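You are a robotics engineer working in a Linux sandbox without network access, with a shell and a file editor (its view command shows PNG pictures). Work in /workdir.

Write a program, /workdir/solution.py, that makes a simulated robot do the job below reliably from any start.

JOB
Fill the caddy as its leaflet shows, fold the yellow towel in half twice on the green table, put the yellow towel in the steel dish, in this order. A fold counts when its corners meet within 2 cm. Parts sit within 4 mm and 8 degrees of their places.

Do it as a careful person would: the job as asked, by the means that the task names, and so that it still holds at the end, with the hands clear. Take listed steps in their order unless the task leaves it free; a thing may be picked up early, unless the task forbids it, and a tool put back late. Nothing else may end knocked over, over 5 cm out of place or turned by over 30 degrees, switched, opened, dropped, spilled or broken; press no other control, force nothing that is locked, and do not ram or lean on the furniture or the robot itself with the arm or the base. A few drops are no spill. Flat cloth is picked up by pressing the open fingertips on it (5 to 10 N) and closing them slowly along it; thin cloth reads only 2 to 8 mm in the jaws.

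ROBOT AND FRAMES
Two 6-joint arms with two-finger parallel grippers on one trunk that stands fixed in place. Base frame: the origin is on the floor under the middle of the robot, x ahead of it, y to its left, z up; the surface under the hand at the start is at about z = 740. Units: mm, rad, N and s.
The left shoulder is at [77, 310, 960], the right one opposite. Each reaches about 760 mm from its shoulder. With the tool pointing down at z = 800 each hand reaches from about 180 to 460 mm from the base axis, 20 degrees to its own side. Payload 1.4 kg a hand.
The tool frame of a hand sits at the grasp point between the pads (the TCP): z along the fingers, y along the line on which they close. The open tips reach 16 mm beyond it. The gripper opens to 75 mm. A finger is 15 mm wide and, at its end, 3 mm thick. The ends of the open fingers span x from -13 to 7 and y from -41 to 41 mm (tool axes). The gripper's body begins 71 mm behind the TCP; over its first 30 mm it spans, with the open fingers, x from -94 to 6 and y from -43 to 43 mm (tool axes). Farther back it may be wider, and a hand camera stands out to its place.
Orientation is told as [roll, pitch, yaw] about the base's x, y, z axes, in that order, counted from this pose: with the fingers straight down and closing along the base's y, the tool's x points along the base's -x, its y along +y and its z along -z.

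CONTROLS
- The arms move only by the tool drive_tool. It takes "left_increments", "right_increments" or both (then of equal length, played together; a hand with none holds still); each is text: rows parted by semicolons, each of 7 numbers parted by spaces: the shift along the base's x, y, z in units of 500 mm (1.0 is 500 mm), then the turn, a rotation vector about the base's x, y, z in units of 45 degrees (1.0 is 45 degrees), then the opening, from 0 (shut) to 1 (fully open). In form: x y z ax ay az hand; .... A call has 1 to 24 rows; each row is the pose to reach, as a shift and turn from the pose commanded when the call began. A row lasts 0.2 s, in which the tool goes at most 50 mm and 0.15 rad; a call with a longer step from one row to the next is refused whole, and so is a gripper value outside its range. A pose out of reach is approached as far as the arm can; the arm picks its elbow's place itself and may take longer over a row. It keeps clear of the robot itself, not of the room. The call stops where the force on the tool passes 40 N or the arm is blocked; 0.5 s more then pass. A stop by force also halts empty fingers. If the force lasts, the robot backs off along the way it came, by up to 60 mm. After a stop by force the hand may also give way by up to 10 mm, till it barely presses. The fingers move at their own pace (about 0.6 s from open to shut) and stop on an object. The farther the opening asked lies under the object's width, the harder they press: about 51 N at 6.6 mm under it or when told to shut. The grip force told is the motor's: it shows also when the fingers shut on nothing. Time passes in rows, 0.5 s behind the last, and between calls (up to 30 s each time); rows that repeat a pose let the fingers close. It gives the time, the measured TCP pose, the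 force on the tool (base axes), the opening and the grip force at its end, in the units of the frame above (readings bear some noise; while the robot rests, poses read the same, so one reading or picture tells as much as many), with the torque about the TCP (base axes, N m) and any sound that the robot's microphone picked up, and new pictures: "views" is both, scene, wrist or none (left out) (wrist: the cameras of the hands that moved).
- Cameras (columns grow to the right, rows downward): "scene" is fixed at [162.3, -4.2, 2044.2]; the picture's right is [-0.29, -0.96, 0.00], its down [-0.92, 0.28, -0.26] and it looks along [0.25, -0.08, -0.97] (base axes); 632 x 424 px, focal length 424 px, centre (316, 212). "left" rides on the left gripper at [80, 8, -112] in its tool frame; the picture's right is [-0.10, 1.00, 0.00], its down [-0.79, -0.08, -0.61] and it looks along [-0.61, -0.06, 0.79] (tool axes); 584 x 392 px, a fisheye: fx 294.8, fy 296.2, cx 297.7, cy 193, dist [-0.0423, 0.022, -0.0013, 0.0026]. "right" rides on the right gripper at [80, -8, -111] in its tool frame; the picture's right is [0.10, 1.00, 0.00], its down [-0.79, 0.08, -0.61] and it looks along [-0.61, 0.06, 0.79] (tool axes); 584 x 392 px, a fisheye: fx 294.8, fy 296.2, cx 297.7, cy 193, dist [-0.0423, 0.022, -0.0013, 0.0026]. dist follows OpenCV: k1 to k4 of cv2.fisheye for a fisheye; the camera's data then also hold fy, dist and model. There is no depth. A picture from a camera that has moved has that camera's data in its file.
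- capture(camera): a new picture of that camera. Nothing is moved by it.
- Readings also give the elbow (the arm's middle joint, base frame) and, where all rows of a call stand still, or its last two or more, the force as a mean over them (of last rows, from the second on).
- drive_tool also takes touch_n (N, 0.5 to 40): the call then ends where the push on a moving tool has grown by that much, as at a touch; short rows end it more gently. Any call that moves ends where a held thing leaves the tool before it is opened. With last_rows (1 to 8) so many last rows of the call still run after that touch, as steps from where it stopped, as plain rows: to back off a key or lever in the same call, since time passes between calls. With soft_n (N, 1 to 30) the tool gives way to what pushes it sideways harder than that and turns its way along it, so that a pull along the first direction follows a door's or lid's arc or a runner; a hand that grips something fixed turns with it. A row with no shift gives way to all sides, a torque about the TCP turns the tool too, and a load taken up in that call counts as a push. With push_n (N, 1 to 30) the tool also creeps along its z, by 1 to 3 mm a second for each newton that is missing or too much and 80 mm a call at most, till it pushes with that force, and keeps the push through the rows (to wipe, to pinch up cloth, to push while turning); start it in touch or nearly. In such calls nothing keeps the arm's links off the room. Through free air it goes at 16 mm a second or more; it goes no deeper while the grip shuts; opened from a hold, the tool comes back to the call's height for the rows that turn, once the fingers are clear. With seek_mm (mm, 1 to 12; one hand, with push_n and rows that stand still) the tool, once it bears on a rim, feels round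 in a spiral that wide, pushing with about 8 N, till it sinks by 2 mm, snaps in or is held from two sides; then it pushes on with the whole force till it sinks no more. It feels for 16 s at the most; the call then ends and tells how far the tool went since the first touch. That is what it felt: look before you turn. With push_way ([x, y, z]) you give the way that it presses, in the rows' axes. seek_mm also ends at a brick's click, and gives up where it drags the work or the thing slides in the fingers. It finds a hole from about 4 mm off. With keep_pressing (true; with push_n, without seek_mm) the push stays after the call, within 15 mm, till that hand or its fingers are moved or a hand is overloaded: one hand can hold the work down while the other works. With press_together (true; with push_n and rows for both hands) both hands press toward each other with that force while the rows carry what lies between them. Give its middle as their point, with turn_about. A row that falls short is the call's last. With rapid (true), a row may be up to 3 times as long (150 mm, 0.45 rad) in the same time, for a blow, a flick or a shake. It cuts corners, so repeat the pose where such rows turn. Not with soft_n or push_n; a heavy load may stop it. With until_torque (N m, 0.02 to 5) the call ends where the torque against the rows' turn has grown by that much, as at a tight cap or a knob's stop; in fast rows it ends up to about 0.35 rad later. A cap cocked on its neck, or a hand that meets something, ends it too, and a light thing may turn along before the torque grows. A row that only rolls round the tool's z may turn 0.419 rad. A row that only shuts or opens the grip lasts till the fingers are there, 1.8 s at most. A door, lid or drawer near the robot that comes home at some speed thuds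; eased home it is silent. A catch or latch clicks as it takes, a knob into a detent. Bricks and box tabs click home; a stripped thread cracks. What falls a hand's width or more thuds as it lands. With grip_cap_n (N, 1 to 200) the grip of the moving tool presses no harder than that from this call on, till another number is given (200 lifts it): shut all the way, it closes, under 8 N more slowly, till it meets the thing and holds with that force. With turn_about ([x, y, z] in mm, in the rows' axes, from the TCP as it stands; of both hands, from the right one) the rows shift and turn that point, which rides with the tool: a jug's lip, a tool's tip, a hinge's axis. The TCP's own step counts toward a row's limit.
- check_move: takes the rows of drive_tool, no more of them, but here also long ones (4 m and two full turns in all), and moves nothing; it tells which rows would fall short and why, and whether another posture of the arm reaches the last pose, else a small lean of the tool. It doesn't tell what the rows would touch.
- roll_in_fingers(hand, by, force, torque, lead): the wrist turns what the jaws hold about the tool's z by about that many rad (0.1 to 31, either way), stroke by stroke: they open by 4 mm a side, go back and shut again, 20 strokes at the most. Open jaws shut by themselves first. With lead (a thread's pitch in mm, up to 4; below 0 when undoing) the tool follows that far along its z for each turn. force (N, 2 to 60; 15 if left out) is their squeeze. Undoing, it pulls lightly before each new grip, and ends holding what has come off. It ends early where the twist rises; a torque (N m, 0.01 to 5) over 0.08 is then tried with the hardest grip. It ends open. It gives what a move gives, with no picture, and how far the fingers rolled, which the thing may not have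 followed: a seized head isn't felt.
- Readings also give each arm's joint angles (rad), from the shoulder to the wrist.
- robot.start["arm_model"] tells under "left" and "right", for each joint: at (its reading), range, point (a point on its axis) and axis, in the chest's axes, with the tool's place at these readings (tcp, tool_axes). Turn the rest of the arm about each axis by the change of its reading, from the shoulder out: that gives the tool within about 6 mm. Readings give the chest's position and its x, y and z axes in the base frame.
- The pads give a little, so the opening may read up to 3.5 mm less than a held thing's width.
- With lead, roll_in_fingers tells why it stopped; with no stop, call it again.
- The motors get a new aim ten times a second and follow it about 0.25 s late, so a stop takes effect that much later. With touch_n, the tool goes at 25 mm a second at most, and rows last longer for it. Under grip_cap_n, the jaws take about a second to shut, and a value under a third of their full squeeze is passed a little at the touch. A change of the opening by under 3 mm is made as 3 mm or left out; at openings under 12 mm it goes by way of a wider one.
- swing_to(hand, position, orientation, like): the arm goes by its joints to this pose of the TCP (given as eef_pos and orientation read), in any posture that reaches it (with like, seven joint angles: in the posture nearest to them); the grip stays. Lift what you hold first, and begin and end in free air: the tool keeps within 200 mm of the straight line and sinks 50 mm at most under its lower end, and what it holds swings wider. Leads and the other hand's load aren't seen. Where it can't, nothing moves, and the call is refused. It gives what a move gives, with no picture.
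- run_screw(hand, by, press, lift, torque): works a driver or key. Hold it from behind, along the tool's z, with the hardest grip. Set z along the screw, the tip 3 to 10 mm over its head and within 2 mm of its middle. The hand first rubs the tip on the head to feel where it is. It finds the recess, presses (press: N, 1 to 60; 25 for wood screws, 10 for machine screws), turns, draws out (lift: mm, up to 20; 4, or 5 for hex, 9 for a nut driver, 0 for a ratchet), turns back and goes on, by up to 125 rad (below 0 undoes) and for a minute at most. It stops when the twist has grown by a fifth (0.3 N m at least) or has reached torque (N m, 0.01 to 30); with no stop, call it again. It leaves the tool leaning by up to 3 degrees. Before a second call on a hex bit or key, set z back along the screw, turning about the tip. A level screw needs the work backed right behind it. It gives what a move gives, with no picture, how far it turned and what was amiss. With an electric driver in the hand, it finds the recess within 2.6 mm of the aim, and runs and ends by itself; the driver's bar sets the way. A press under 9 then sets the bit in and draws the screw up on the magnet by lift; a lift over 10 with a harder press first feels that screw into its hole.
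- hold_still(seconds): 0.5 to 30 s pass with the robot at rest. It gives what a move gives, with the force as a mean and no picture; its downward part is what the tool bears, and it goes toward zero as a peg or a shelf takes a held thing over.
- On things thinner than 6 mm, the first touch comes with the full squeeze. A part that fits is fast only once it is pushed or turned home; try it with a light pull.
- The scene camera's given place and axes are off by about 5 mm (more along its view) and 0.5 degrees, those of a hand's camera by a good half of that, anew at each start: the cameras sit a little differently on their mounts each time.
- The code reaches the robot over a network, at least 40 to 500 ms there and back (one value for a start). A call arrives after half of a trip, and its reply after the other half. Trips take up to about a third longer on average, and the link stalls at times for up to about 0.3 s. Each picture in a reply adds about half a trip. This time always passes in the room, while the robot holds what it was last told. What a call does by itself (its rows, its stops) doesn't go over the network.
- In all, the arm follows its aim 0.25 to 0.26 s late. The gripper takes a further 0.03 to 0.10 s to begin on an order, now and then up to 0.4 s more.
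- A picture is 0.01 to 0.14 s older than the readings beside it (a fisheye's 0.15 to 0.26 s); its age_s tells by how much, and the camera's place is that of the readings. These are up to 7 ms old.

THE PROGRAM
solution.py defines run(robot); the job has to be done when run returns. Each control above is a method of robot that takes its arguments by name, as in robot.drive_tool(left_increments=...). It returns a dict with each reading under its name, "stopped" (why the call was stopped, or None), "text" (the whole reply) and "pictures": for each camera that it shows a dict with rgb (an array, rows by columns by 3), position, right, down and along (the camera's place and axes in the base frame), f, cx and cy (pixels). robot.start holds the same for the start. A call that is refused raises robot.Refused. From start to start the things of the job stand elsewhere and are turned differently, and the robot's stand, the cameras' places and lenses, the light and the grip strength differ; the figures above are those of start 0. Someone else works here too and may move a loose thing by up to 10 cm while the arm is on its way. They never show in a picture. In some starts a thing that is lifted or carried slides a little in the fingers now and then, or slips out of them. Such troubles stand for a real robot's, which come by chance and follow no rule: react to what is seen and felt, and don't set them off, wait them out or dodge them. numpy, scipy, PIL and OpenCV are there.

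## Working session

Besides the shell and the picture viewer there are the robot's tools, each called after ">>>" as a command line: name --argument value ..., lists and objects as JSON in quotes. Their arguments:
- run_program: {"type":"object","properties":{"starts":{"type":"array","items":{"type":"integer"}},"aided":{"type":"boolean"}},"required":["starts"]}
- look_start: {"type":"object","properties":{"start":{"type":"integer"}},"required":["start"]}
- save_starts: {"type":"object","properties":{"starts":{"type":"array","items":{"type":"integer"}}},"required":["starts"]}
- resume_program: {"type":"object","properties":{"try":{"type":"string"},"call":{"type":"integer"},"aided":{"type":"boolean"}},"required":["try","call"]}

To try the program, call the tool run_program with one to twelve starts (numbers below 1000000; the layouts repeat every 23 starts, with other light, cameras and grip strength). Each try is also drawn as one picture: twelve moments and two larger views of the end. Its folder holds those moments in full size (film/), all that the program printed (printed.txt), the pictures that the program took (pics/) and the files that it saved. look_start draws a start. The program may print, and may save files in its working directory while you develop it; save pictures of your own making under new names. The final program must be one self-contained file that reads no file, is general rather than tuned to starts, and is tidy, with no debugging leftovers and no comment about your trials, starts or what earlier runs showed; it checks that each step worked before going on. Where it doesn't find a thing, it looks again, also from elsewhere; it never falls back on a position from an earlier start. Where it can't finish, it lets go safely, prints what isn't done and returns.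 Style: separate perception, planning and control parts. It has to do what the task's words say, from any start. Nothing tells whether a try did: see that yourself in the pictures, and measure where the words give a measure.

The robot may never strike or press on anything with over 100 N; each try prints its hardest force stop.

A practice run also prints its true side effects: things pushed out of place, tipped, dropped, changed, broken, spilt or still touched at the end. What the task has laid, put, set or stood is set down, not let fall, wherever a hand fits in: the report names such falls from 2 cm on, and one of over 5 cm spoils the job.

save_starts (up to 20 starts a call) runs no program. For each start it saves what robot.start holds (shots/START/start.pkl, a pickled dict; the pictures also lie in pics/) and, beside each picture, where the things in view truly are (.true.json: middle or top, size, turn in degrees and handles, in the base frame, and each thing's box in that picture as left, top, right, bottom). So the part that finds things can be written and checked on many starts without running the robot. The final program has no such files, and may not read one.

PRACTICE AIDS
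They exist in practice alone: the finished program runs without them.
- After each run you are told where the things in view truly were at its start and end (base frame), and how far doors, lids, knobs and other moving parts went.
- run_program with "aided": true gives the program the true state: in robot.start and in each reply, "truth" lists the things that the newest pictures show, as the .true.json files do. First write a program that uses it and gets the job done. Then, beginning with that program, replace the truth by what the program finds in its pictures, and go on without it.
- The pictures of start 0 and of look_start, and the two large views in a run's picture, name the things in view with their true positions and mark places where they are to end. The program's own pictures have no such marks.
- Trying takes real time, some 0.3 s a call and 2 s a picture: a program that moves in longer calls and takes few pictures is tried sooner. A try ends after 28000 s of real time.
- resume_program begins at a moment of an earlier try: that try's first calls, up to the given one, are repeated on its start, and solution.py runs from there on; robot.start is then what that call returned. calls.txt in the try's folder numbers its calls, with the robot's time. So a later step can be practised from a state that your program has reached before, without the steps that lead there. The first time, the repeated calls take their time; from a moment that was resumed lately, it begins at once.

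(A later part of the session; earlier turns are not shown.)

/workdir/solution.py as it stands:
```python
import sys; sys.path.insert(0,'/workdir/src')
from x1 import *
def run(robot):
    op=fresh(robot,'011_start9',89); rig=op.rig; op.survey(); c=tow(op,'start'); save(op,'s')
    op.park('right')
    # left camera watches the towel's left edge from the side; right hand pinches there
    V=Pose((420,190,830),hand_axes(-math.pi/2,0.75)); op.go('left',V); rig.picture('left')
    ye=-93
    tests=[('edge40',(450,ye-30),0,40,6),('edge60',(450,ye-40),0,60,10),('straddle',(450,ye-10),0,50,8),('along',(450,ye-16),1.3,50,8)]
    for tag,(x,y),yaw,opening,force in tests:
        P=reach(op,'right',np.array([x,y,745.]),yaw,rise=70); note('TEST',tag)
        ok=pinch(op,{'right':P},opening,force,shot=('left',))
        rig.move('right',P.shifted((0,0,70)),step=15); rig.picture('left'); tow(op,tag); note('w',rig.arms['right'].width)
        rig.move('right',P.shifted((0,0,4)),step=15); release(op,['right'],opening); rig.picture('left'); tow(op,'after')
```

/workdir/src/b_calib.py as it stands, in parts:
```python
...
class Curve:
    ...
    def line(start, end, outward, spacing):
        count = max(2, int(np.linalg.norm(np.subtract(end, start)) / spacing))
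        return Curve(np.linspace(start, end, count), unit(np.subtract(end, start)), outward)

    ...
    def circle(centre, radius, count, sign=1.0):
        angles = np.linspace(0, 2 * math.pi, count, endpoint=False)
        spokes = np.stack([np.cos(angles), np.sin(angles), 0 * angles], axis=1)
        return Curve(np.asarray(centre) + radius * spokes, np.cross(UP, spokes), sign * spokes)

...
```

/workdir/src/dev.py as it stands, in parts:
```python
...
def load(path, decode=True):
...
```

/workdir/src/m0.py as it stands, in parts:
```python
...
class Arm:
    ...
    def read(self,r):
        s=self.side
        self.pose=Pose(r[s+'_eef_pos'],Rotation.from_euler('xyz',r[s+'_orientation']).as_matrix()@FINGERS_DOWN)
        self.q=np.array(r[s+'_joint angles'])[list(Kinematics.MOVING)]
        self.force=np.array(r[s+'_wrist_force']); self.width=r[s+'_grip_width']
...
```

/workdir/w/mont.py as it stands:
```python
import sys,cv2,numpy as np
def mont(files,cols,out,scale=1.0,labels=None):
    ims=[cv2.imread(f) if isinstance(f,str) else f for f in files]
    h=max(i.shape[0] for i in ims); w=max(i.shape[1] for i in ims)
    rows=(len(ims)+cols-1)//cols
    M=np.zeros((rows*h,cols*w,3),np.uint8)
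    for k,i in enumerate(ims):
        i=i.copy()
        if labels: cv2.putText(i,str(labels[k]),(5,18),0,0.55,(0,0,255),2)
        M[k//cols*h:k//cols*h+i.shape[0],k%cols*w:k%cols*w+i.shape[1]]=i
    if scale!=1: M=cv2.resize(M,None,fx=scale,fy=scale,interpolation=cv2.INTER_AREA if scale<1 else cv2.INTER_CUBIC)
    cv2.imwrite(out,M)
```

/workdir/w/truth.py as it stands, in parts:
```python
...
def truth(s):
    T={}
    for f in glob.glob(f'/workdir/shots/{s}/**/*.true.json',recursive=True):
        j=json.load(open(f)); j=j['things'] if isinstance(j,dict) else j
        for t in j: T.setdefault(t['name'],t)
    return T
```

View /workdir/w/a.png

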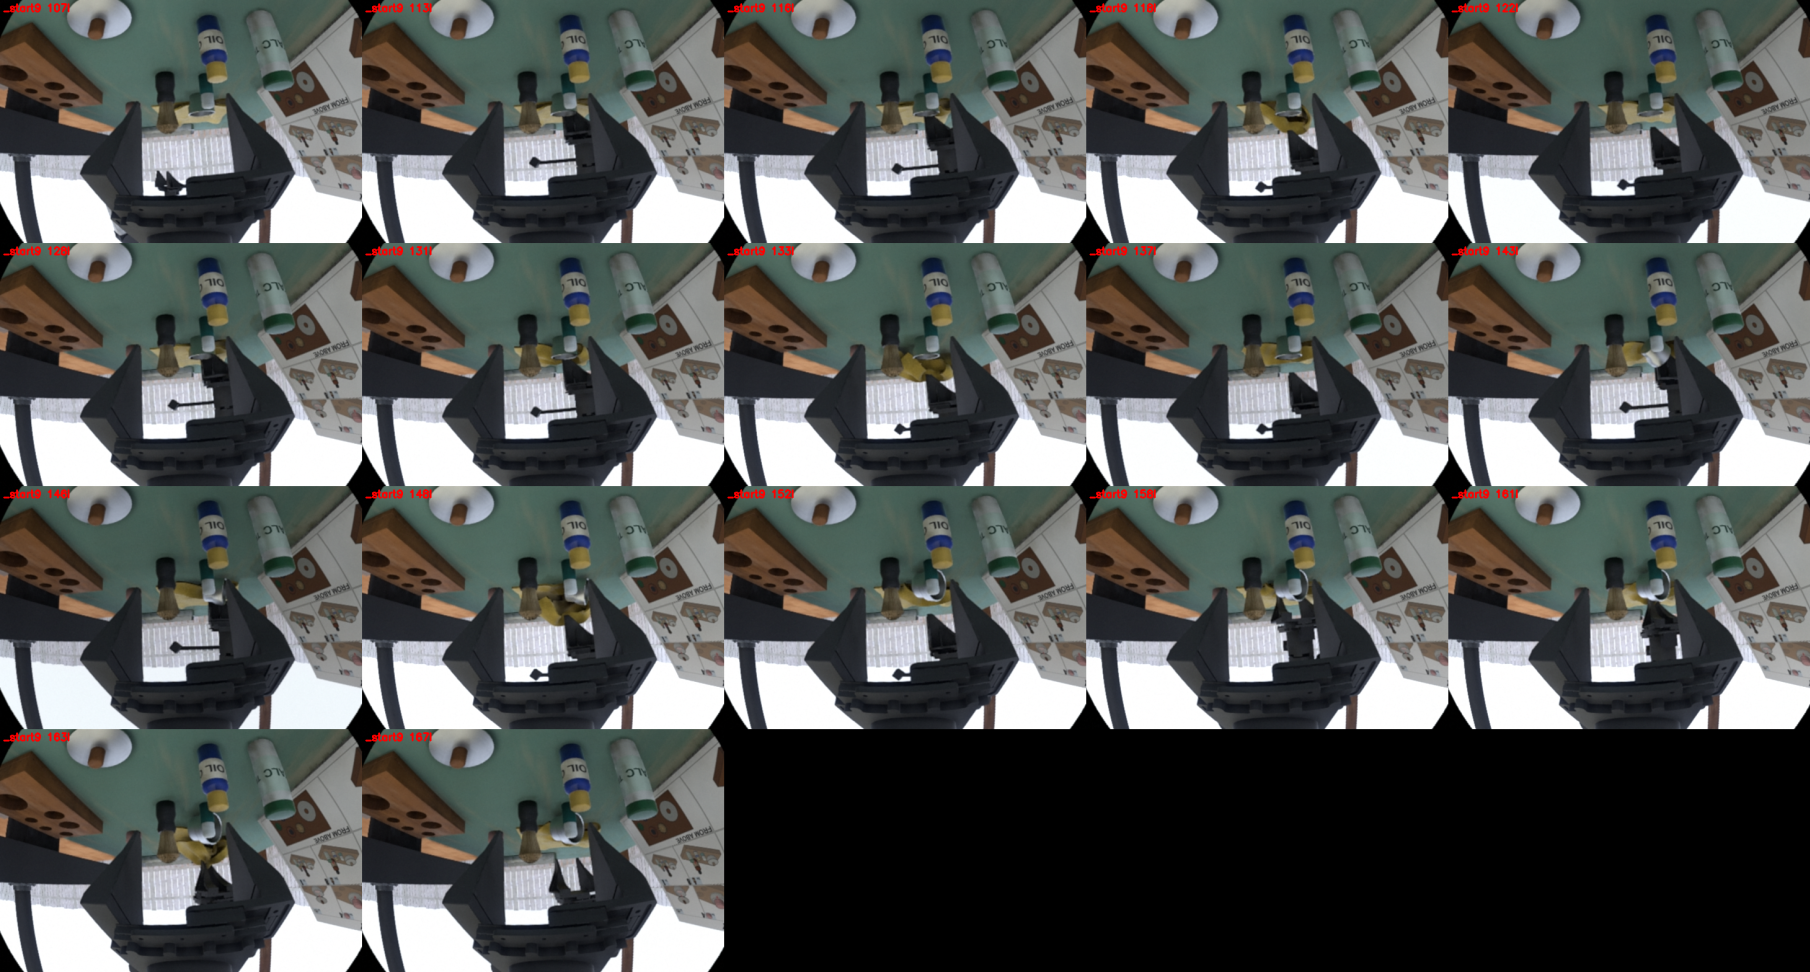

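```bash
cd /workdir
cat w/truth.py w/p7.py; python - <<'E'
import sys; sys.path.insert(0,'/workdir/w'); sys.path.insert(0,'/workdir/src')
from truth import truth
import numpy as np,cv2
from mont import mont
ims=[]
for s in range(23):
    T=truth(s); im=np.full((330,400,3),255,np.uint8); px=lambda p:(int(200-(p[1]+100)/3.2),int(320-p[0]/3.2))
    def rect(c,yaw,h,col,t=-1):
        a=np.radians(yaw); u=np.array([np.cos(a),np.sin(a)]); v=np.array([-u[1],u[0]])
        cv2.drawContours(im,[np.array([px(np.array(c[:2])+i*h[0]*u+j*h[1]*v) for i,j in((1,1),(1,-1),(-1,-1),(-1,1))])],0,col,t)
    t=T['green table']; rect(t['top'],t['yaw'],(600,360),(200,230,200))
    d=T['steel dish']; rect(d['top'],d['yaw'],(142,107),(150,150,150))
    c=T['wooden caddy']; rect(c['centre'],c['yaw'],(110,56),(30,80,150))
    l=T.get('caddy leaflet'); 
    if l: rect(l['centre'],l['yaw'],(210,96),(220,180,180))
    w=T['yellow towel']; cv2.drawContours(im,[np.array([px(p) for p in w['corners']])],0,(0,220,240),-1)
    for r in (480,605): cv2.circle(im,px((60,300)),int(r/3.2),(255,0,0),1); cv2.circle(im,px((60,-300)),int(r/3.2),(0,0,255),1)
    cv2.line(im,px((168,900)),px((168,-900)),(0,0,0),1); cv2.putText(im,str(s),(5,25),0,.8,(0,0,0),2); ims.append(im)
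    print(s,t['top'][:2],c['centre'][:2],c['yaw'],l and (l['centre'][:2],l['yaw']),w['centre'][:2])
mont(ims,6,'/workdir/w/a.png',scale=.8)
E
```

```text
import json,glob,numpy as np
NAMES={'bowl':'lather bowl','soap':'soap cake','lid':'bowl lid','wax':'wax stick','oil':'beard oil','talc':'talc shaker','flask':'aftershave flask','brush':'lather brush'}
def truth(s):
    T={}
    for f in glob.glob(f'/workdir/shots/{s}/**/*.true.json',recursive=True):
        j=json.load(open(f)); j=j['things'] if isinstance(j,dict) else j
        for t in j: T.setdefault(t['name'],t)
    return T
import sys; sys.path.insert(0,'/workdir/w'); sys.path.insert(0,'/workdir/src')
from e_transfer import *; from truth import *; import pickle,time
def scene_of(k):
    T=truth(k)
    if k+23<40:
        for a,b in truth(k+23).items(): T.setdefault(a,b)
    st=pickle.load(open(f'/workdir/shots/{k}/start.pkl','rb'))
    cal=Calibration({s:Kinematics(st['arm_model'][s],np.array(st['chest position'])) for s in SIDES})
    c=T['wooden caddy']; cal.set_caddy([*c['centre'][:2],math.radians(c['yaw'])]); cal.set_table([*T['green table']['top'][:2],0]); sc=Scene(cal); sc.follow_caddy()
    for s in SIDES: cal.mounts[s]=Pose((80,8 if s=='left' else -8,-111),np.eye(3))
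    tab=cal.table.p; sc.things['dish']=Block.box(Pose(tab+[-165,-385,15],np.eye(3)),DISH_HALF)
    slope=unit((LEAFLET_HEIGHT,0,LEAFLET_HALF[0])); sc.things['leaflet']=Block(Pose(tab+[212,285,0],np.eye(3)),[slope,slope*(-1,1,1),(0,1,0),(0,-1,0),UP],[LEAFLET_HALF[0]*slope[0]]*2+[240]*2+[LEAFLET_HEIGHT])
    for n in SEATS:
        if NAMES[n] in T: sc.things[n]=Solid.standing(SHAPES[n],T[NAMES[n]]['centre'])
    return sc,T
if __name__=='__main__':
  for k in range(int(sys.argv[1]),23,2):
    sc,T=scene_of(k); P=TransferPlanner(Space(sc)); out=[]; t=time.time()
    pu=P.caddy_pull()
    if pu: out.append(str((pu[0],pu[2].round()))); sc.calibration.state[sc.calibration.CADDY][:2]+=pu[2][:2]; sc.follow_caddy()
    for n in SEATS:
        if n not in sc.things: out.append('?'); continue
        tr=P.transfer(n); pl=tr and P.place(tr.side,n,tr.pick.pose.inverse()@sc.things[n].pose)
        out.append(n[:2]+(' %s%.0f'%(tr.side[0],math.degrees(math.acos(min(1,-tr.pick.pose.R[2,2]))))+(' RELAY' if not pl else ' d%d'%pl.shortfall if n=='soap' else '') if tr else ' NONE'))
        sc.seated[n]=seat_in_caddy(n); sc.follow_caddy()
    print(k,'|'.join(out),'%.0fs'%(time.time()-t),flush=True)
0 [610.0, -150.0] [334.0, 148.0] -96.0 None [457.0, -196.0]
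1 [560.0, -200.0] [309.0, 180.0] -78.0 None [526.0, -230.0]
2 [560.0, 0.0] [283.0, 381.0] -86.0 None [476.0, -36.0]
3 [460.0, -250.0] [233.0, 109.0] -90.0 None [326.0, -301.0]
4 [560.0, -150.0] [289.0, 181.0] -91.0 None [442.0, -159.0]
5 [560.0, -200.0] [375.0, 71.0] -88.0 None [443.0, -212.0]
6 [510.0, -100.0] [261.0, 223.0] -96.0 None [405.0, -77.0]
7 [560.0, -200.0] [307.0, 35.0] -90.0 None [458.0, -186.0]
8 [510.0, -100.0] [250.0, 231.0] -95.0 None [402.0, -67.0]
9 [460.0, -150.0] [217.0, 151.0] -96.0 None [411.0, -200.0]
10 [560.0, -100.0] [291.0, 224.0] -85.0 None [428.0, -141.0]
11 [610.0, -50.0] [340.0, 323.0] -97.0 None [465.0, -84.0]
12 [560.0, -250.0] [295.0, 86.0] -86.0 None [452.0, -309.0]
13 [510.0, -150.0] [295.0, 181.0] -94.0 None [359.0, -212.0]
14 [460.0, -150.0] [201.0, -19.0] 96.0 ([658.0, 73.0], -88.0) [356.0, -201.0]
15 [560.0, -100.0] [374.0, 253.0] -79.0 None [436.0, -116.0]
16 [610.0, -50.0] [343.0, 300.0] -99.0 None [498.0, -118.0]
17 [560.0, -250.0] [381.0, -35.0] -87.0 None [474.0, -293.0]
18 [560.0, -50.0] [363.0, 275.0] -94.0 None [507.0, -69.0]
19 [560.0, 0.0] [300.0, 267.0] -77.0 None [523.0, -22.0]
20 [560.0, -150.0] [281.0, 131.0] -91.0 None [418.0, -132.0]
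21 [560.0, -150.0] [292.0, 138.0] -81.0 None [463.0, -144.0]
22 [560.0, -150.0] [292.0, 184.0] -94.0 None [501.0, -202.0]
```

View /workdir/w/a.png

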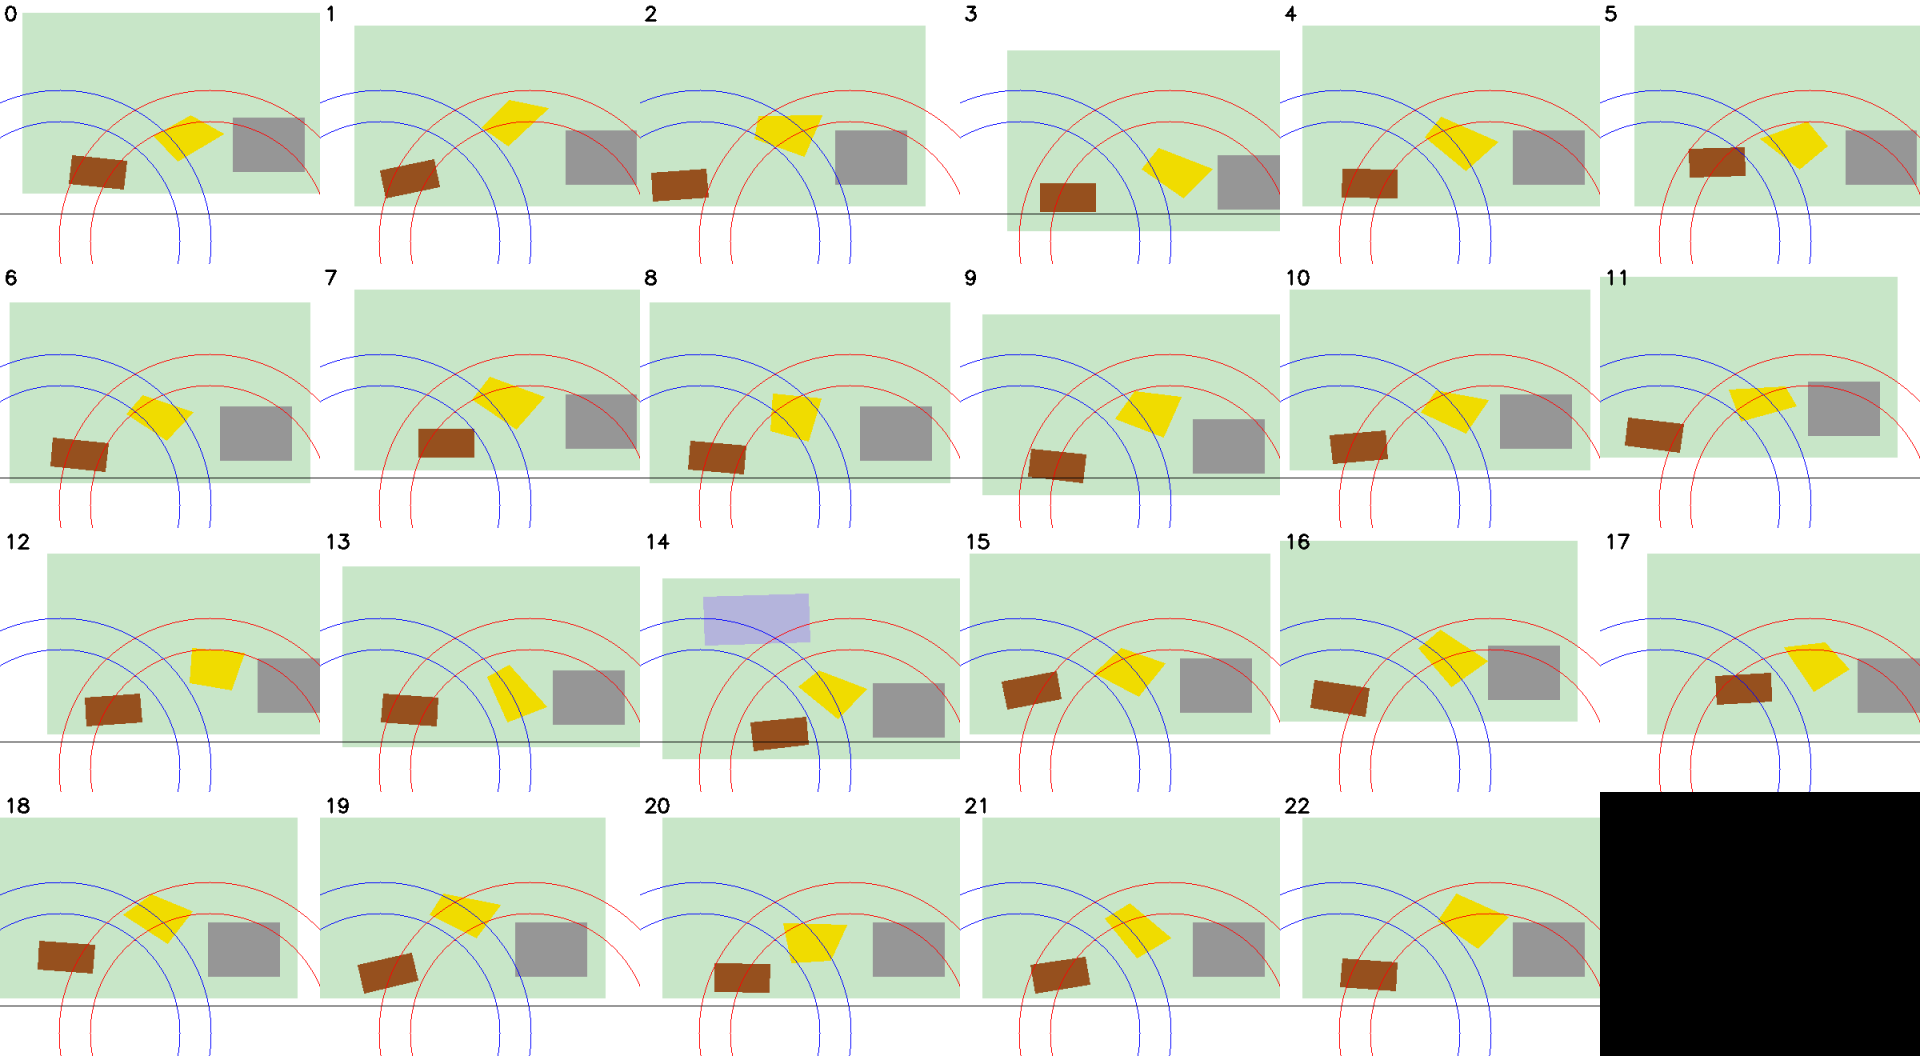

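```bash
cd /workdir && for d in runs/016* runs/017* runs/011*; do echo $d $(stat -c '%w' $d/solution.py | cut -c12-19) $(stat -c '%w' $d/log.pkl | cut -c12-19) $(stat -c '%y' $d/log.pkl | cut -c12-19) $(stat -c '%y' $d/film.png | cut -c12-19) $(tail -1 $d/calls.txt); done; python - <<'E'
import cv2
im=cv2.imread('/workdir/runs/016_start14/film.png'); print(im.shape); h=im.shape[0]
cv2.imwrite('/workdir/w/a.png',im[int(h*0.52):])
E
```

```text
runs/016_start0 16:31:04 16:31:08 16:42:21 00:00:00 206 432.6 s drive_tool
runs/016_start12 16:30:28 16:30:29 16:38:25 00:00:00 125 301.1 s drive_tool
runs/016_start14 16:30:27 16:30:29 16:43:00 00:00:00 242 425.0 s drive_tool
runs/016_start16 16:30:29 16:30:30 16:40:08 00:00:00 194 329.1 s drive_tool
runs/016_start17 16:31:04 16:31:07 16:41:36 00:00:00 223 394.0 s drive_tool
runs/016_start20 16:31:05 16:31:09 16:37:52 00:00:00 128 248.5 s drive_tool
runs/016_start3 16:31:05 16:31:09 16:47:43 00:00:00 262 529.2 s drive_tool
runs/016_start5 16:30:28 16:30:30 16:38:43 00:00:00 141 281.2 s drive_tool
runs/016_start7 16:30:28 16:30:30 16:37:36 00:00:00 129 250.4 s drive_tool
runs/016_start9 16:30:27 16:30:28 16:49:17 00:00:00 306 590.7 s drive_tool
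runs/017_start9 16:54:58 17:03:43 17:10:44 00:00:00 167 313.5 s capture
runs/011_start10 15:06:39 15:06:41 15:13:29 00:00:00 86 183.7 s capture
runs/011_start2 15:06:38 15:06:41 15:12:27 00:00:00 88 162.8 s capture
runs/011_start21 15:06:38 15:06:41 15:12:32 00:00:00 85 157.7 s capture
runs/011_start9 15:06:39 15:06:41 15:14:07 00:00:00 89 190.1 s capture
(1000, 1280, 3)
```

View /workdir/w/a.png

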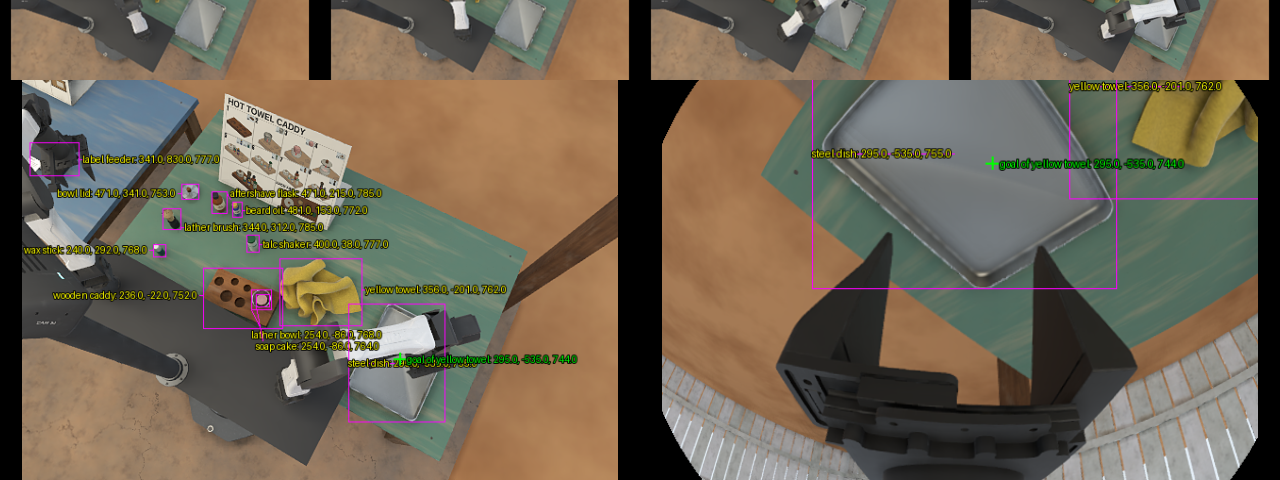

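```bash
cd /workdir && grep -E "hang|apex|hem|width|  f|TROUBLE|SHORT" runs/011_start21/dbg.txt runs/011_start2/dbg.txt runs/011_start9/dbg.txt | cut -c10-200; python - <<'E'
import sys; sys.path.insert(0,'/workdir/src'); sys.path.insert(0,'/workdir/w')
import dev,cv2,re; from mont import mont
ims=[];lab=[]
for run in ('011_start21','011_start9'):
    n0=int(re.search(r'(\d+) hang',open(f'/workdir/runs/{run}/dbg.txt').read()).group(1))
    for n,name,kw,r in dev.load(f'/workdir/runs/{run}/log.pkl',False):
        if n0-2<=n<=n0+4:
            for c,p in r['pictures'].items():
                im=cv2.imdecode(p['rgb'],1)[...,::-1].copy()
                if c=='scene': im=cv2.resize(im[130:326,230:522],(584,392))
                ims.append(im); lab.append(f'{run[-7:]} {n}{c[0]}')
mont(ims,3,'/workdir/w/a.png',scale=.8,labels=lab)
E
```

```text
start21/dbg.txt:22 right width 3.5
start21/dbg.txt:38 right width 4.4
start21/dbg.txt:hem 272.7637204833983
start21/dbg.txt:54 left width 4.4
start21/dbg.txt:62 right width 3.7
start21/dbg.txt:66 hang corners [[331, -132, 836], [285, -125, 1099], [286, -369, 1123], [285, -322, 794]] open 0.08 top 1166.0 
start21/dbg.txt:  f [ 1.6 -3.8  1.3] [-0.4  0.2 -0.9] 4.4 3.7 hands [ 269.5 -115.8 1136.3] [ 274.3 -353.3 1156.2]
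start21/dbg.txt:saved hang call 66
start21/dbg.txt:70 apex corners [[455, -139, 743], [520, -121, 891], [526, -368, 921], [396, -323, 743]] open 0.37 top 952.0 
start21/dbg.txt:  f [-6.5  5.7 -2.1] [-0.8  0.7 -1. ] 4.4 3.5 hands [ 502.9 -115.8  927.8] [ 524.6 -354.3  954.1]
start21/dbg.txt:  f [-2.8  3.4 -0.6] [ 1.4  0.6 -0.1] 4.2 3.5 hands [ 494.7 -117.3  831.1] [ 502.8 -355.2  839.6]
start21/dbg.txt:  f [-3.3  4.3  0.3] [ 1.9  0.8 -0.5] 4.2 3.5 hands [ 458.5 -118.6  771.6] [ 465.6 -357.6  781. ]
start21/dbg.txt:TROUBLE the right hand was stopped on its way 84 [ 485.8 -233.4 1006.2] ['right hand out of reach, approached as far as the arm can: row 6 (row 6: joint 4 at its end (1 is at 
start2/dbg.txt:23 right width 3.5
start2/dbg.txt:41 right width 3.8
start2/dbg.txt:hem 269.4603914995307
start2/dbg.txt:58 left width 2.4
start2/dbg.txt:TROUBLE the right hand was stopped on its way 60 [ 406.1 -162.5  805. ] ['right hand out of reach, approached as far as the arm can: row 21 (row 21: the arm would meet the othe
start2/dbg.txt:66 right width 5.9
start2/dbg.txt:SHORT 67 ['right hand out of reach, approached as far as the arm can: row 1 (row 1: the arm would meet the other arm; short by 19.0 mm and 0.087 rad)']
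start2/dbg.txt:70 hang corners [[489, 101, 753], [247, 30, 745], [426, -164, 770], [527, -10, 743]] open 0.57 top 784.0 
start2/dbg.txt:  f [-3.3  2.6  0.1] [ 0.9  0.3 -1.4] 0.0 5.9 hands [290.7  40.3 785.8] [ 415.1 -161.3  789.8]
start2/dbg.txt:saved hang call 70
start2/dbg.txt:75 apex corners [[406, -30, 748], [429, -211, 762], [522, -208, 924], [366, -216, 743]] open 0.27 top 937.0 
start2/dbg.txt:  f [-0.1 -0.5  0.3] [-2.8 -0.9 -1.2] 0.0 3.8 hands [508.9  31.8 941.9] [ 515.1 -208.6  943.1]
start2/dbg.txt:  f [ 0.   0.6 -0.7] [ 2.   1.  -0.2] 0.0 3.8 hands [458.5  29.2 832.3] [ 457.9 -210.6  828.7]
start2/dbg.txt:SHORT 80 ['right hand out of reach, approached as far as the arm can: row 6 (row 6: the arm would meet the other arm; short by 7.0 mm and 0.0 rad)']
start2/dbg.txt:  f [-1.2  1.  -0.4] [ 3.2 -0.6  4. ] 0.0 3.8 hands [408.4  34.6 764.6] [ 429.5 -208.5  784. ]
start9/dbg.txt:23 right width 0.0
start9/dbg.txt:30 right width 4.2
start9/dbg.txt:44 right width 5.7
start9/dbg.txt:hem 273.49169079905033
start9/dbg.txt:59 left width 3.8
start9/dbg.txt:66 right width 3.8
start9/dbg.txt:70 hang corners [[312, -101, 767], [278, -118, 1105], [279, -361, 1108], [287, -373, 778]] open 0.1 top 1144.0 
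start9/dbg.txt:  f [ 0.5 -0.2 -1. ] [-0.6 -0.4 -2.5] 3.4 3.4 hands [ 273.5 -110.5 1139.6] [ 268.5 -357.5 1144. ]
start9/dbg.txt:saved hang call 70
start9/dbg.txt:74 apex corners [[332, -93, 743], [507, -110, 899], [517, -355, 907], [358, -369, 743]] open 0.5 top 935.0 
start9/dbg.txt:  f [-2.   1.8 -0.8] [-8.  -0.8 -3. ] 3.4 3.4 hands [ 500.7 -112.4  935.4] [ 518.6 -359.6  941.2]
start9/dbg.txt:  f [-1.7  2.5 -0.2] [ 2.1  0.1 -0.1] 3.4 3.4 hands [ 416.8 -116.6  833.6] [ 418.8 -360.   828.8]
start9/dbg.txt:  f [-0.3  1.3 -0.1] [-0.7  0.8  1.3] 3.4 3.4 hands [ 374.2 -120.   775.3] [ 377.3 -359.6  772.7]
```

View /workdir/w/a.png

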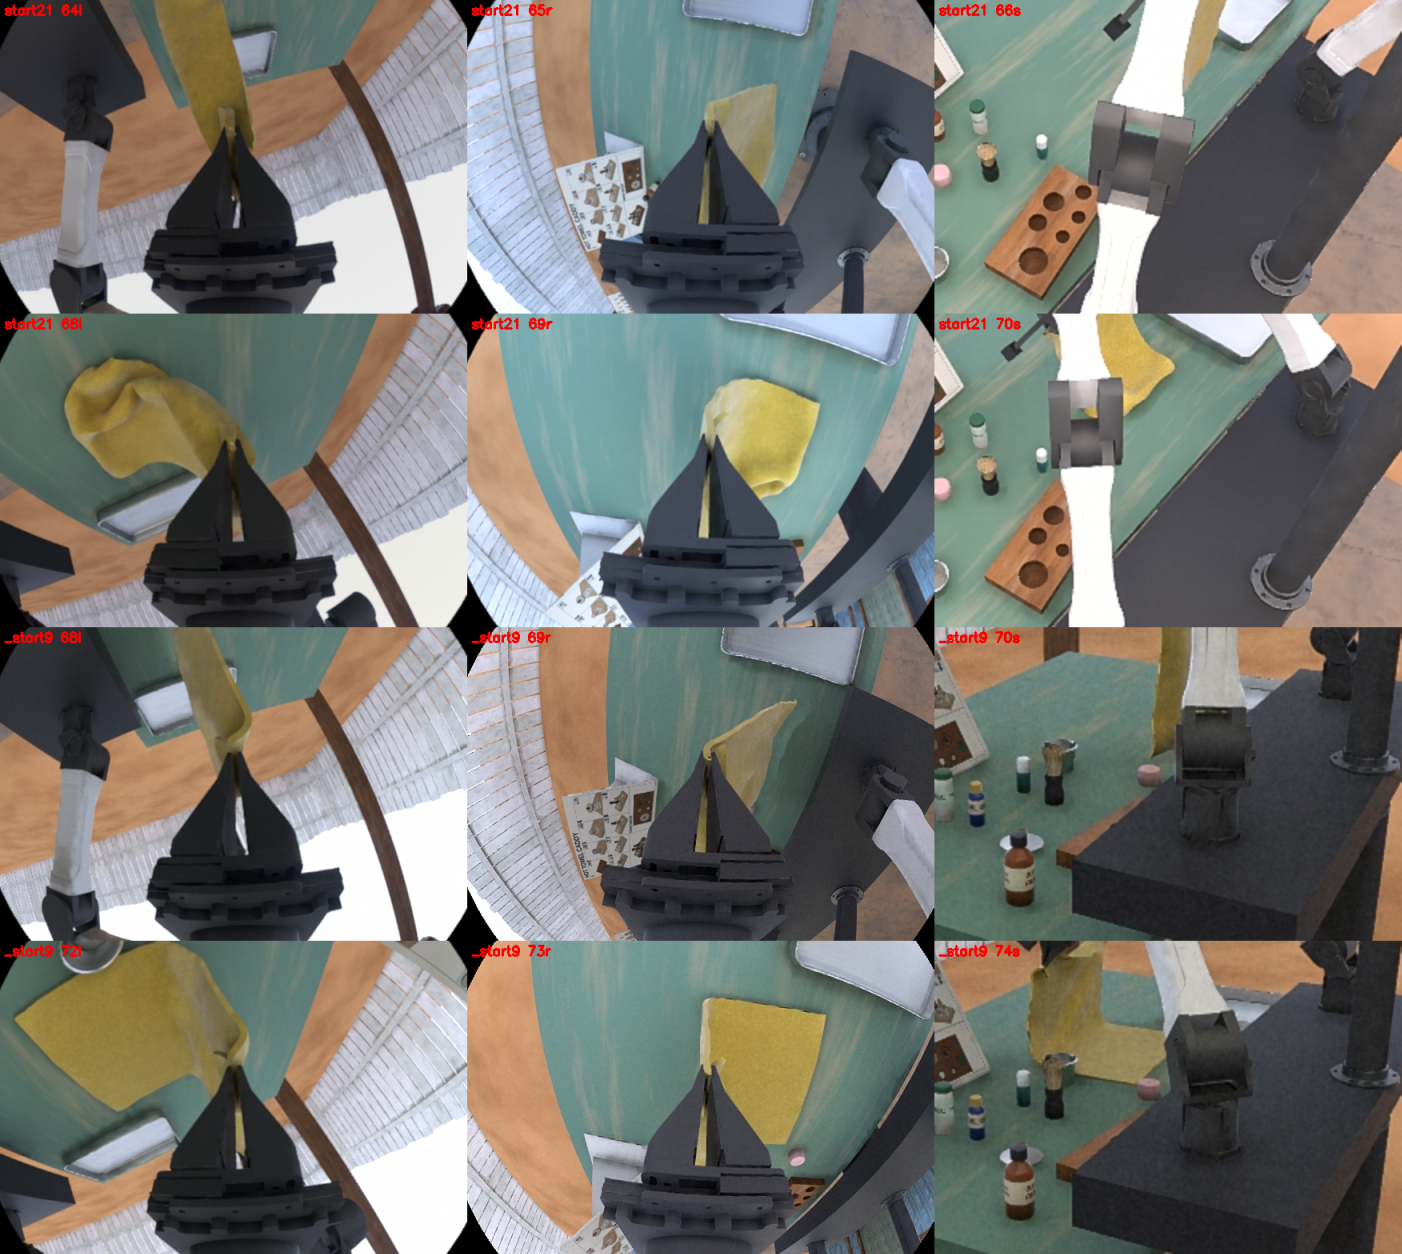

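```bash
cd /workdir
sed -n 330,502p src/b_calib.py | grep -n "def \|class " ; sed -n '/def loosen_caddy/,/^    def place/p' src/b_calib.py; sed -n '/    def place(self, view/,$p' src/b_calib.py | head -90; python - <<'E'
import sys; sys.path.insert(0,'/workdir/w')
from truth import truth
import numpy as np
for s in list(range(23))+[23,24]:
    c=np.array(truth(s)['yellow towel']['own_corners']); print(s,c[2].astype(int),(c[1]-c[2]).astype(int),(c[3]-c[2]).astype(int),(c[0]-c[2]).astype(int))
E
```

```text
2:    def __init__(self, kinematics):
5:    def loads(self, q):
13:    def true_tool(self, read, q, state):
21:    def slopes(self, q, point):
32:class Calibration:
39:    def __init__(self, kinematics):
48:    def caddy(self):
52:    def table(self):
55:    def inside_table(self, points):
59:    def _restart(self, part, values, spread):
64:    def set_table(self, values):
68:    def set_caddy(self, values):
72:    def loosen_caddy(self, shift):
75:    def true_tool(self, side, read, q):
78:    def reading_for(self, side, wanted):
86:    def place(self, view):
92:    def _prior(self, view):
101:    def _scene(self, view, local, outline):
106:    def _match(self, view, prior, guess, outline, hidden, with_caddy):
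131:            def residuals(state):
139:    def absorb(self, view, empty, hidden):
    def loosen_caddy(self, shift):
        self.covariance[self.CADDY, self.CADDY] += np.diag(np.square((shift, shift, shift / 100)))

    def true_tool(self, side, read, q):
        return self.errors[side].true_tool(read, q, self.state[self.slices[side]])

    def reading_for(self, side, wanted):
        """The pose that the arm must read for its hand truly to be at `wanted`."""
        read = wanted
        for _ in range(2):
            true = self.true_tool(side, read, self.errors[side].kinematics.inverse(read)[0])
            read = wanted @ true.inverse() @ read
        return read

    def place(self, view):
    def place(self, view):
        """Give the view the pose that the arm's model predicts."""
        view.tool = self.true_tool(view.side, view.tool_read, view.q)
        view.camera = view.camera.at(view.tool @ self.mounts[view.side])
        view.slack = Pose(np.zeros(3), np.eye(3))

    def _prior(self, view):
        slopes = self.errors[view.side].slopes(view.q, view.camera.pose.p)
        link = np.zeros((12, len(self.state)))
        link[:6, self.slices[view.side]] = slopes
        link[6:, self.TABLE.start:] = np.eye(6)
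        prior = link @ self.covariance @ link.T
        prior[:6, :6] += slopes[:, :6] @ slopes[:, :6].T * ArmErrors.PLAY ** 2 + np.diag([0.1] * 3 + [1e-7] * 3)
        return link, prior

    def _scene(self, view, local, outline):
        camera = view.camera.at(view.camera.pose.nudged(local[:6]))
        caddy = outline.placed(caddy_pose(self.state[self.CADDY] + local[9:]))
        return camera, Curve.join([caddy, table_outline(self.state[self.TABLE] + local[6:9])])

    def _match(self, view, prior, guess, outline, hidden, with_caddy):
        """Fit the outlines to the picture: the local state, its covariance, and the caddy's seen and matched points."""
        count = len(outline.points)
        red, green = np.ascontiguousarray(view.rgb[..., 0]), greenness(view.rgb)
        local, covariance, information = guess, prior, np.linalg.inv(prior)
        seen = matched = 0
        for caddy_reach, table_reach, spread in ((7, 0, 2.0), (4, 30, 1.5), (3, 14, 1.0), (2, 5, 0.5), (2, 2, 0.3)):
            camera, curve = self._scene(view, local, outline)
            pixels, normals = curve.in_picture(camera)
            sight = curve.points - camera.pose.p
            length = np.linalg.norm(sight, axis=1)
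            usable = np.isfinite(sample(red, pixels)) & ~hidden(camera.pose.p, curve.points)
            usable &= (-sight[:, 2] > 0.25 * length) & (length < 750)
            usable[:count] &= with_caddy
            usable[count:] &= (np.sum(sight * curve.outward, axis=1)[count:] > 3.0) & self.has_table & (table_reach > 0)
            on_caddy = falling_edges(red, pixels[:count], normals[:count], caddy_reach, 14.0)
            on_table = falling_edges(green, pixels[count:], normals[count:], max(table_reach, 2), 8.0)
            edges, sound = (np.concatenate(pair) for pair in zip(on_caddy, on_table))
            sound[count:] &= is_table(sample(view.rgb, edges[count:] - 3 * normals[count:]))
            sound[count:] &= sample(green, edges[count:] + 3 * normals[count:]) < 7
            sound &= usable
            if sound.sum() < 8:
                continue
            widths = np.where(np.arange(len(sound)) < count, spread, 1.5 * spread + table_reach / 6)[sound]

            def residuals(state):
                camera, curve = self._scene(view, state, outline)
                return np.sum((camera.project(curve.points[sound]) - edges[sound]) * normals[sound], axis=1)

            local, covariance, errors = robust_fit(residuals, local, information, self.STEPS, widths, 2.5, 4)
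            seen, matched = usable[:count].sum(), np.sum(np.abs(errors[:sound[:count].sum()]) < 0.7)
        return local, covariance, seen, matched

    def absorb(self, view, empty, hidden):
        """Refine the view's pose and learn from it. Tells whether the caddy was seen (None: not in view)."""
        self.place(view)
        outline = caddy_outline(empty)
        guess, found = np.zeros(12), None
        link, prior = self._prior(view)
        points = self.caddy.to_world(outline.points)
        in_view = np.isfinite(view.colours(points)[:, 0]) & ~hidden(view.camera.pose.p, points)
        sight = self.caddy.p - view.camera.pose.p
        if self.has_caddy and in_view.sum() >= 50 and -sight[2] > 0.3 * np.linalg.norm(sight):
            shift = np.hstack([np.eye(3), -skew(sight)])[:2] @ np.eye(12)[:6] - np.eye(12)[9:11]
            doubt = math.sqrt(np.trace(shift @ prior @ shift.T))
            if doubt > 2.5:
                reach = min(3.5 * doubt, 60.0) + 140
                grid = Grid(self.caddy.p[:2] - reach, self.caddy.p[:2] + reach, 2.0)
                turns = np.linspace(-1, 1, 7) * 2 * math.sqrt(prior[5, 5] + prior[11, 11])
                place = search_caddy(view, grid, self.state[self.CADDY][2] + turns, empty)[1]
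                shift = np.vstack([shift, np.eye(12)[5] - np.eye(12)[11]])
                miss = self.state[self.CADDY] - place
                guess = prior @ shift.T @ np.linalg.solve(shift @ prior @ shift.T + np.diag((1.0, 1.0, 4e-4)), miss)
            local, covariance, seen, matched = self._match(view, prior, guess, outline, hidden, True)
            found = matched >= max(30, 0.5 * seen) and local @ np.linalg.solve(prior, local) < 60
        if not found:
            local, covariance, _, _ = self._match(view, prior, np.zeros(12), outline, hidden, False)
            if local @ np.linalg.solve(prior, local) > 40:
                return found
        refined = view.camera.pose.nudged(local[:6])
        gain = self.covariance @ link.T @ np.linalg.inv(prior)
        self.state += gain @ local
        self.covariance -= gain @ (prior - covariance) @ gain.T
        self.place(view)
        view.slack = view.camera.pose @ refined.inverse()
        view.camera = view.camera.at(refined)
        view.tool = refined @ self.mounts[view.side].inverse()
        return found
0 [ 489 -355  743] [-121  100    5] [ 49 194   0] [-43 242   3]
1 [ 591 -372  743] [-138   71    2] [ 16 192   0] [-78 221   0]
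2 [ 562 -187  743] [-165   69    6] [-23 197   0] [-141  225    5]
3 [ 346 -468  743] [-115  114    6] [ 72 199   0] [ -5 225   0]
4 [ 457 -333  743] [-115  130    7] [ 97 228   0] [  2 236   0]
5 [ 440 -371  743] [-93 114   9] [ 98 188   0] [ 22 223   0]
6 [ 430 -234  743] [-112  106    5] [ 69 202  20] [ -5 220   0]
7 [ 490 -356  743] [-128  109    6] [ 43 198   0] [-62 250   9]
8 [ 417 -231  743] [-110  110    6] [ 72 190   0] [-14 251   0]
9 [ 491 -346  743] [-160   72    4] [-14 208   0] [-130  219   13]
10 [ 480 -294  743] [-134   89    4] [ 37 202   0] [-47 221   0]
11 [ 456 -246  743] [-93 128   6] [ 99 173   0] [ 26 250   0]
12 [ 488 -469  743] [-119   96    4] [ 52 196   0] [-32 226   0]
13 [ 309 -368  743] [-62 159  22] [165 152   0] [ 66 240   0]
14 [ 379 -366  743] [-117  115    6] [ 64 209   0] [ -9 231   0]
15 [ 481 -281  743] [-131  105    5] [ 44 205   0] [-40 235   0]
16 [ 490 -291  743] [-101  145    6] [ 76 179   2] [ -3 256  16]
17 [ 458 -457  743] [-87 140   5] [125 169   0] [ 24 253   6]
18 [ 547 -229  743] [-129  100    5] [ 40 190   0] [-69 245   0]
19 [ 570 -183  743] [-131   96    5] [ 39 198   0] [-46 232   0]
20 [ 490 -287  743] [-150   76    6] [ 10 207   0] [-75 217   0]
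21 [ 439 -304  743] [-78 135   9] [139 165   2] [ 56 224   0]
22 [ 522 -372  743] [-122  121    6] [ 59 188   0] [-48 253  13]
23 [ 489 -355  743] [-121  100    5] [ 49 194   0] [-43 243   3]
24 [ 591 -372  743] [-138   71    2] [ 16 192   0] [-78 221   0]
```

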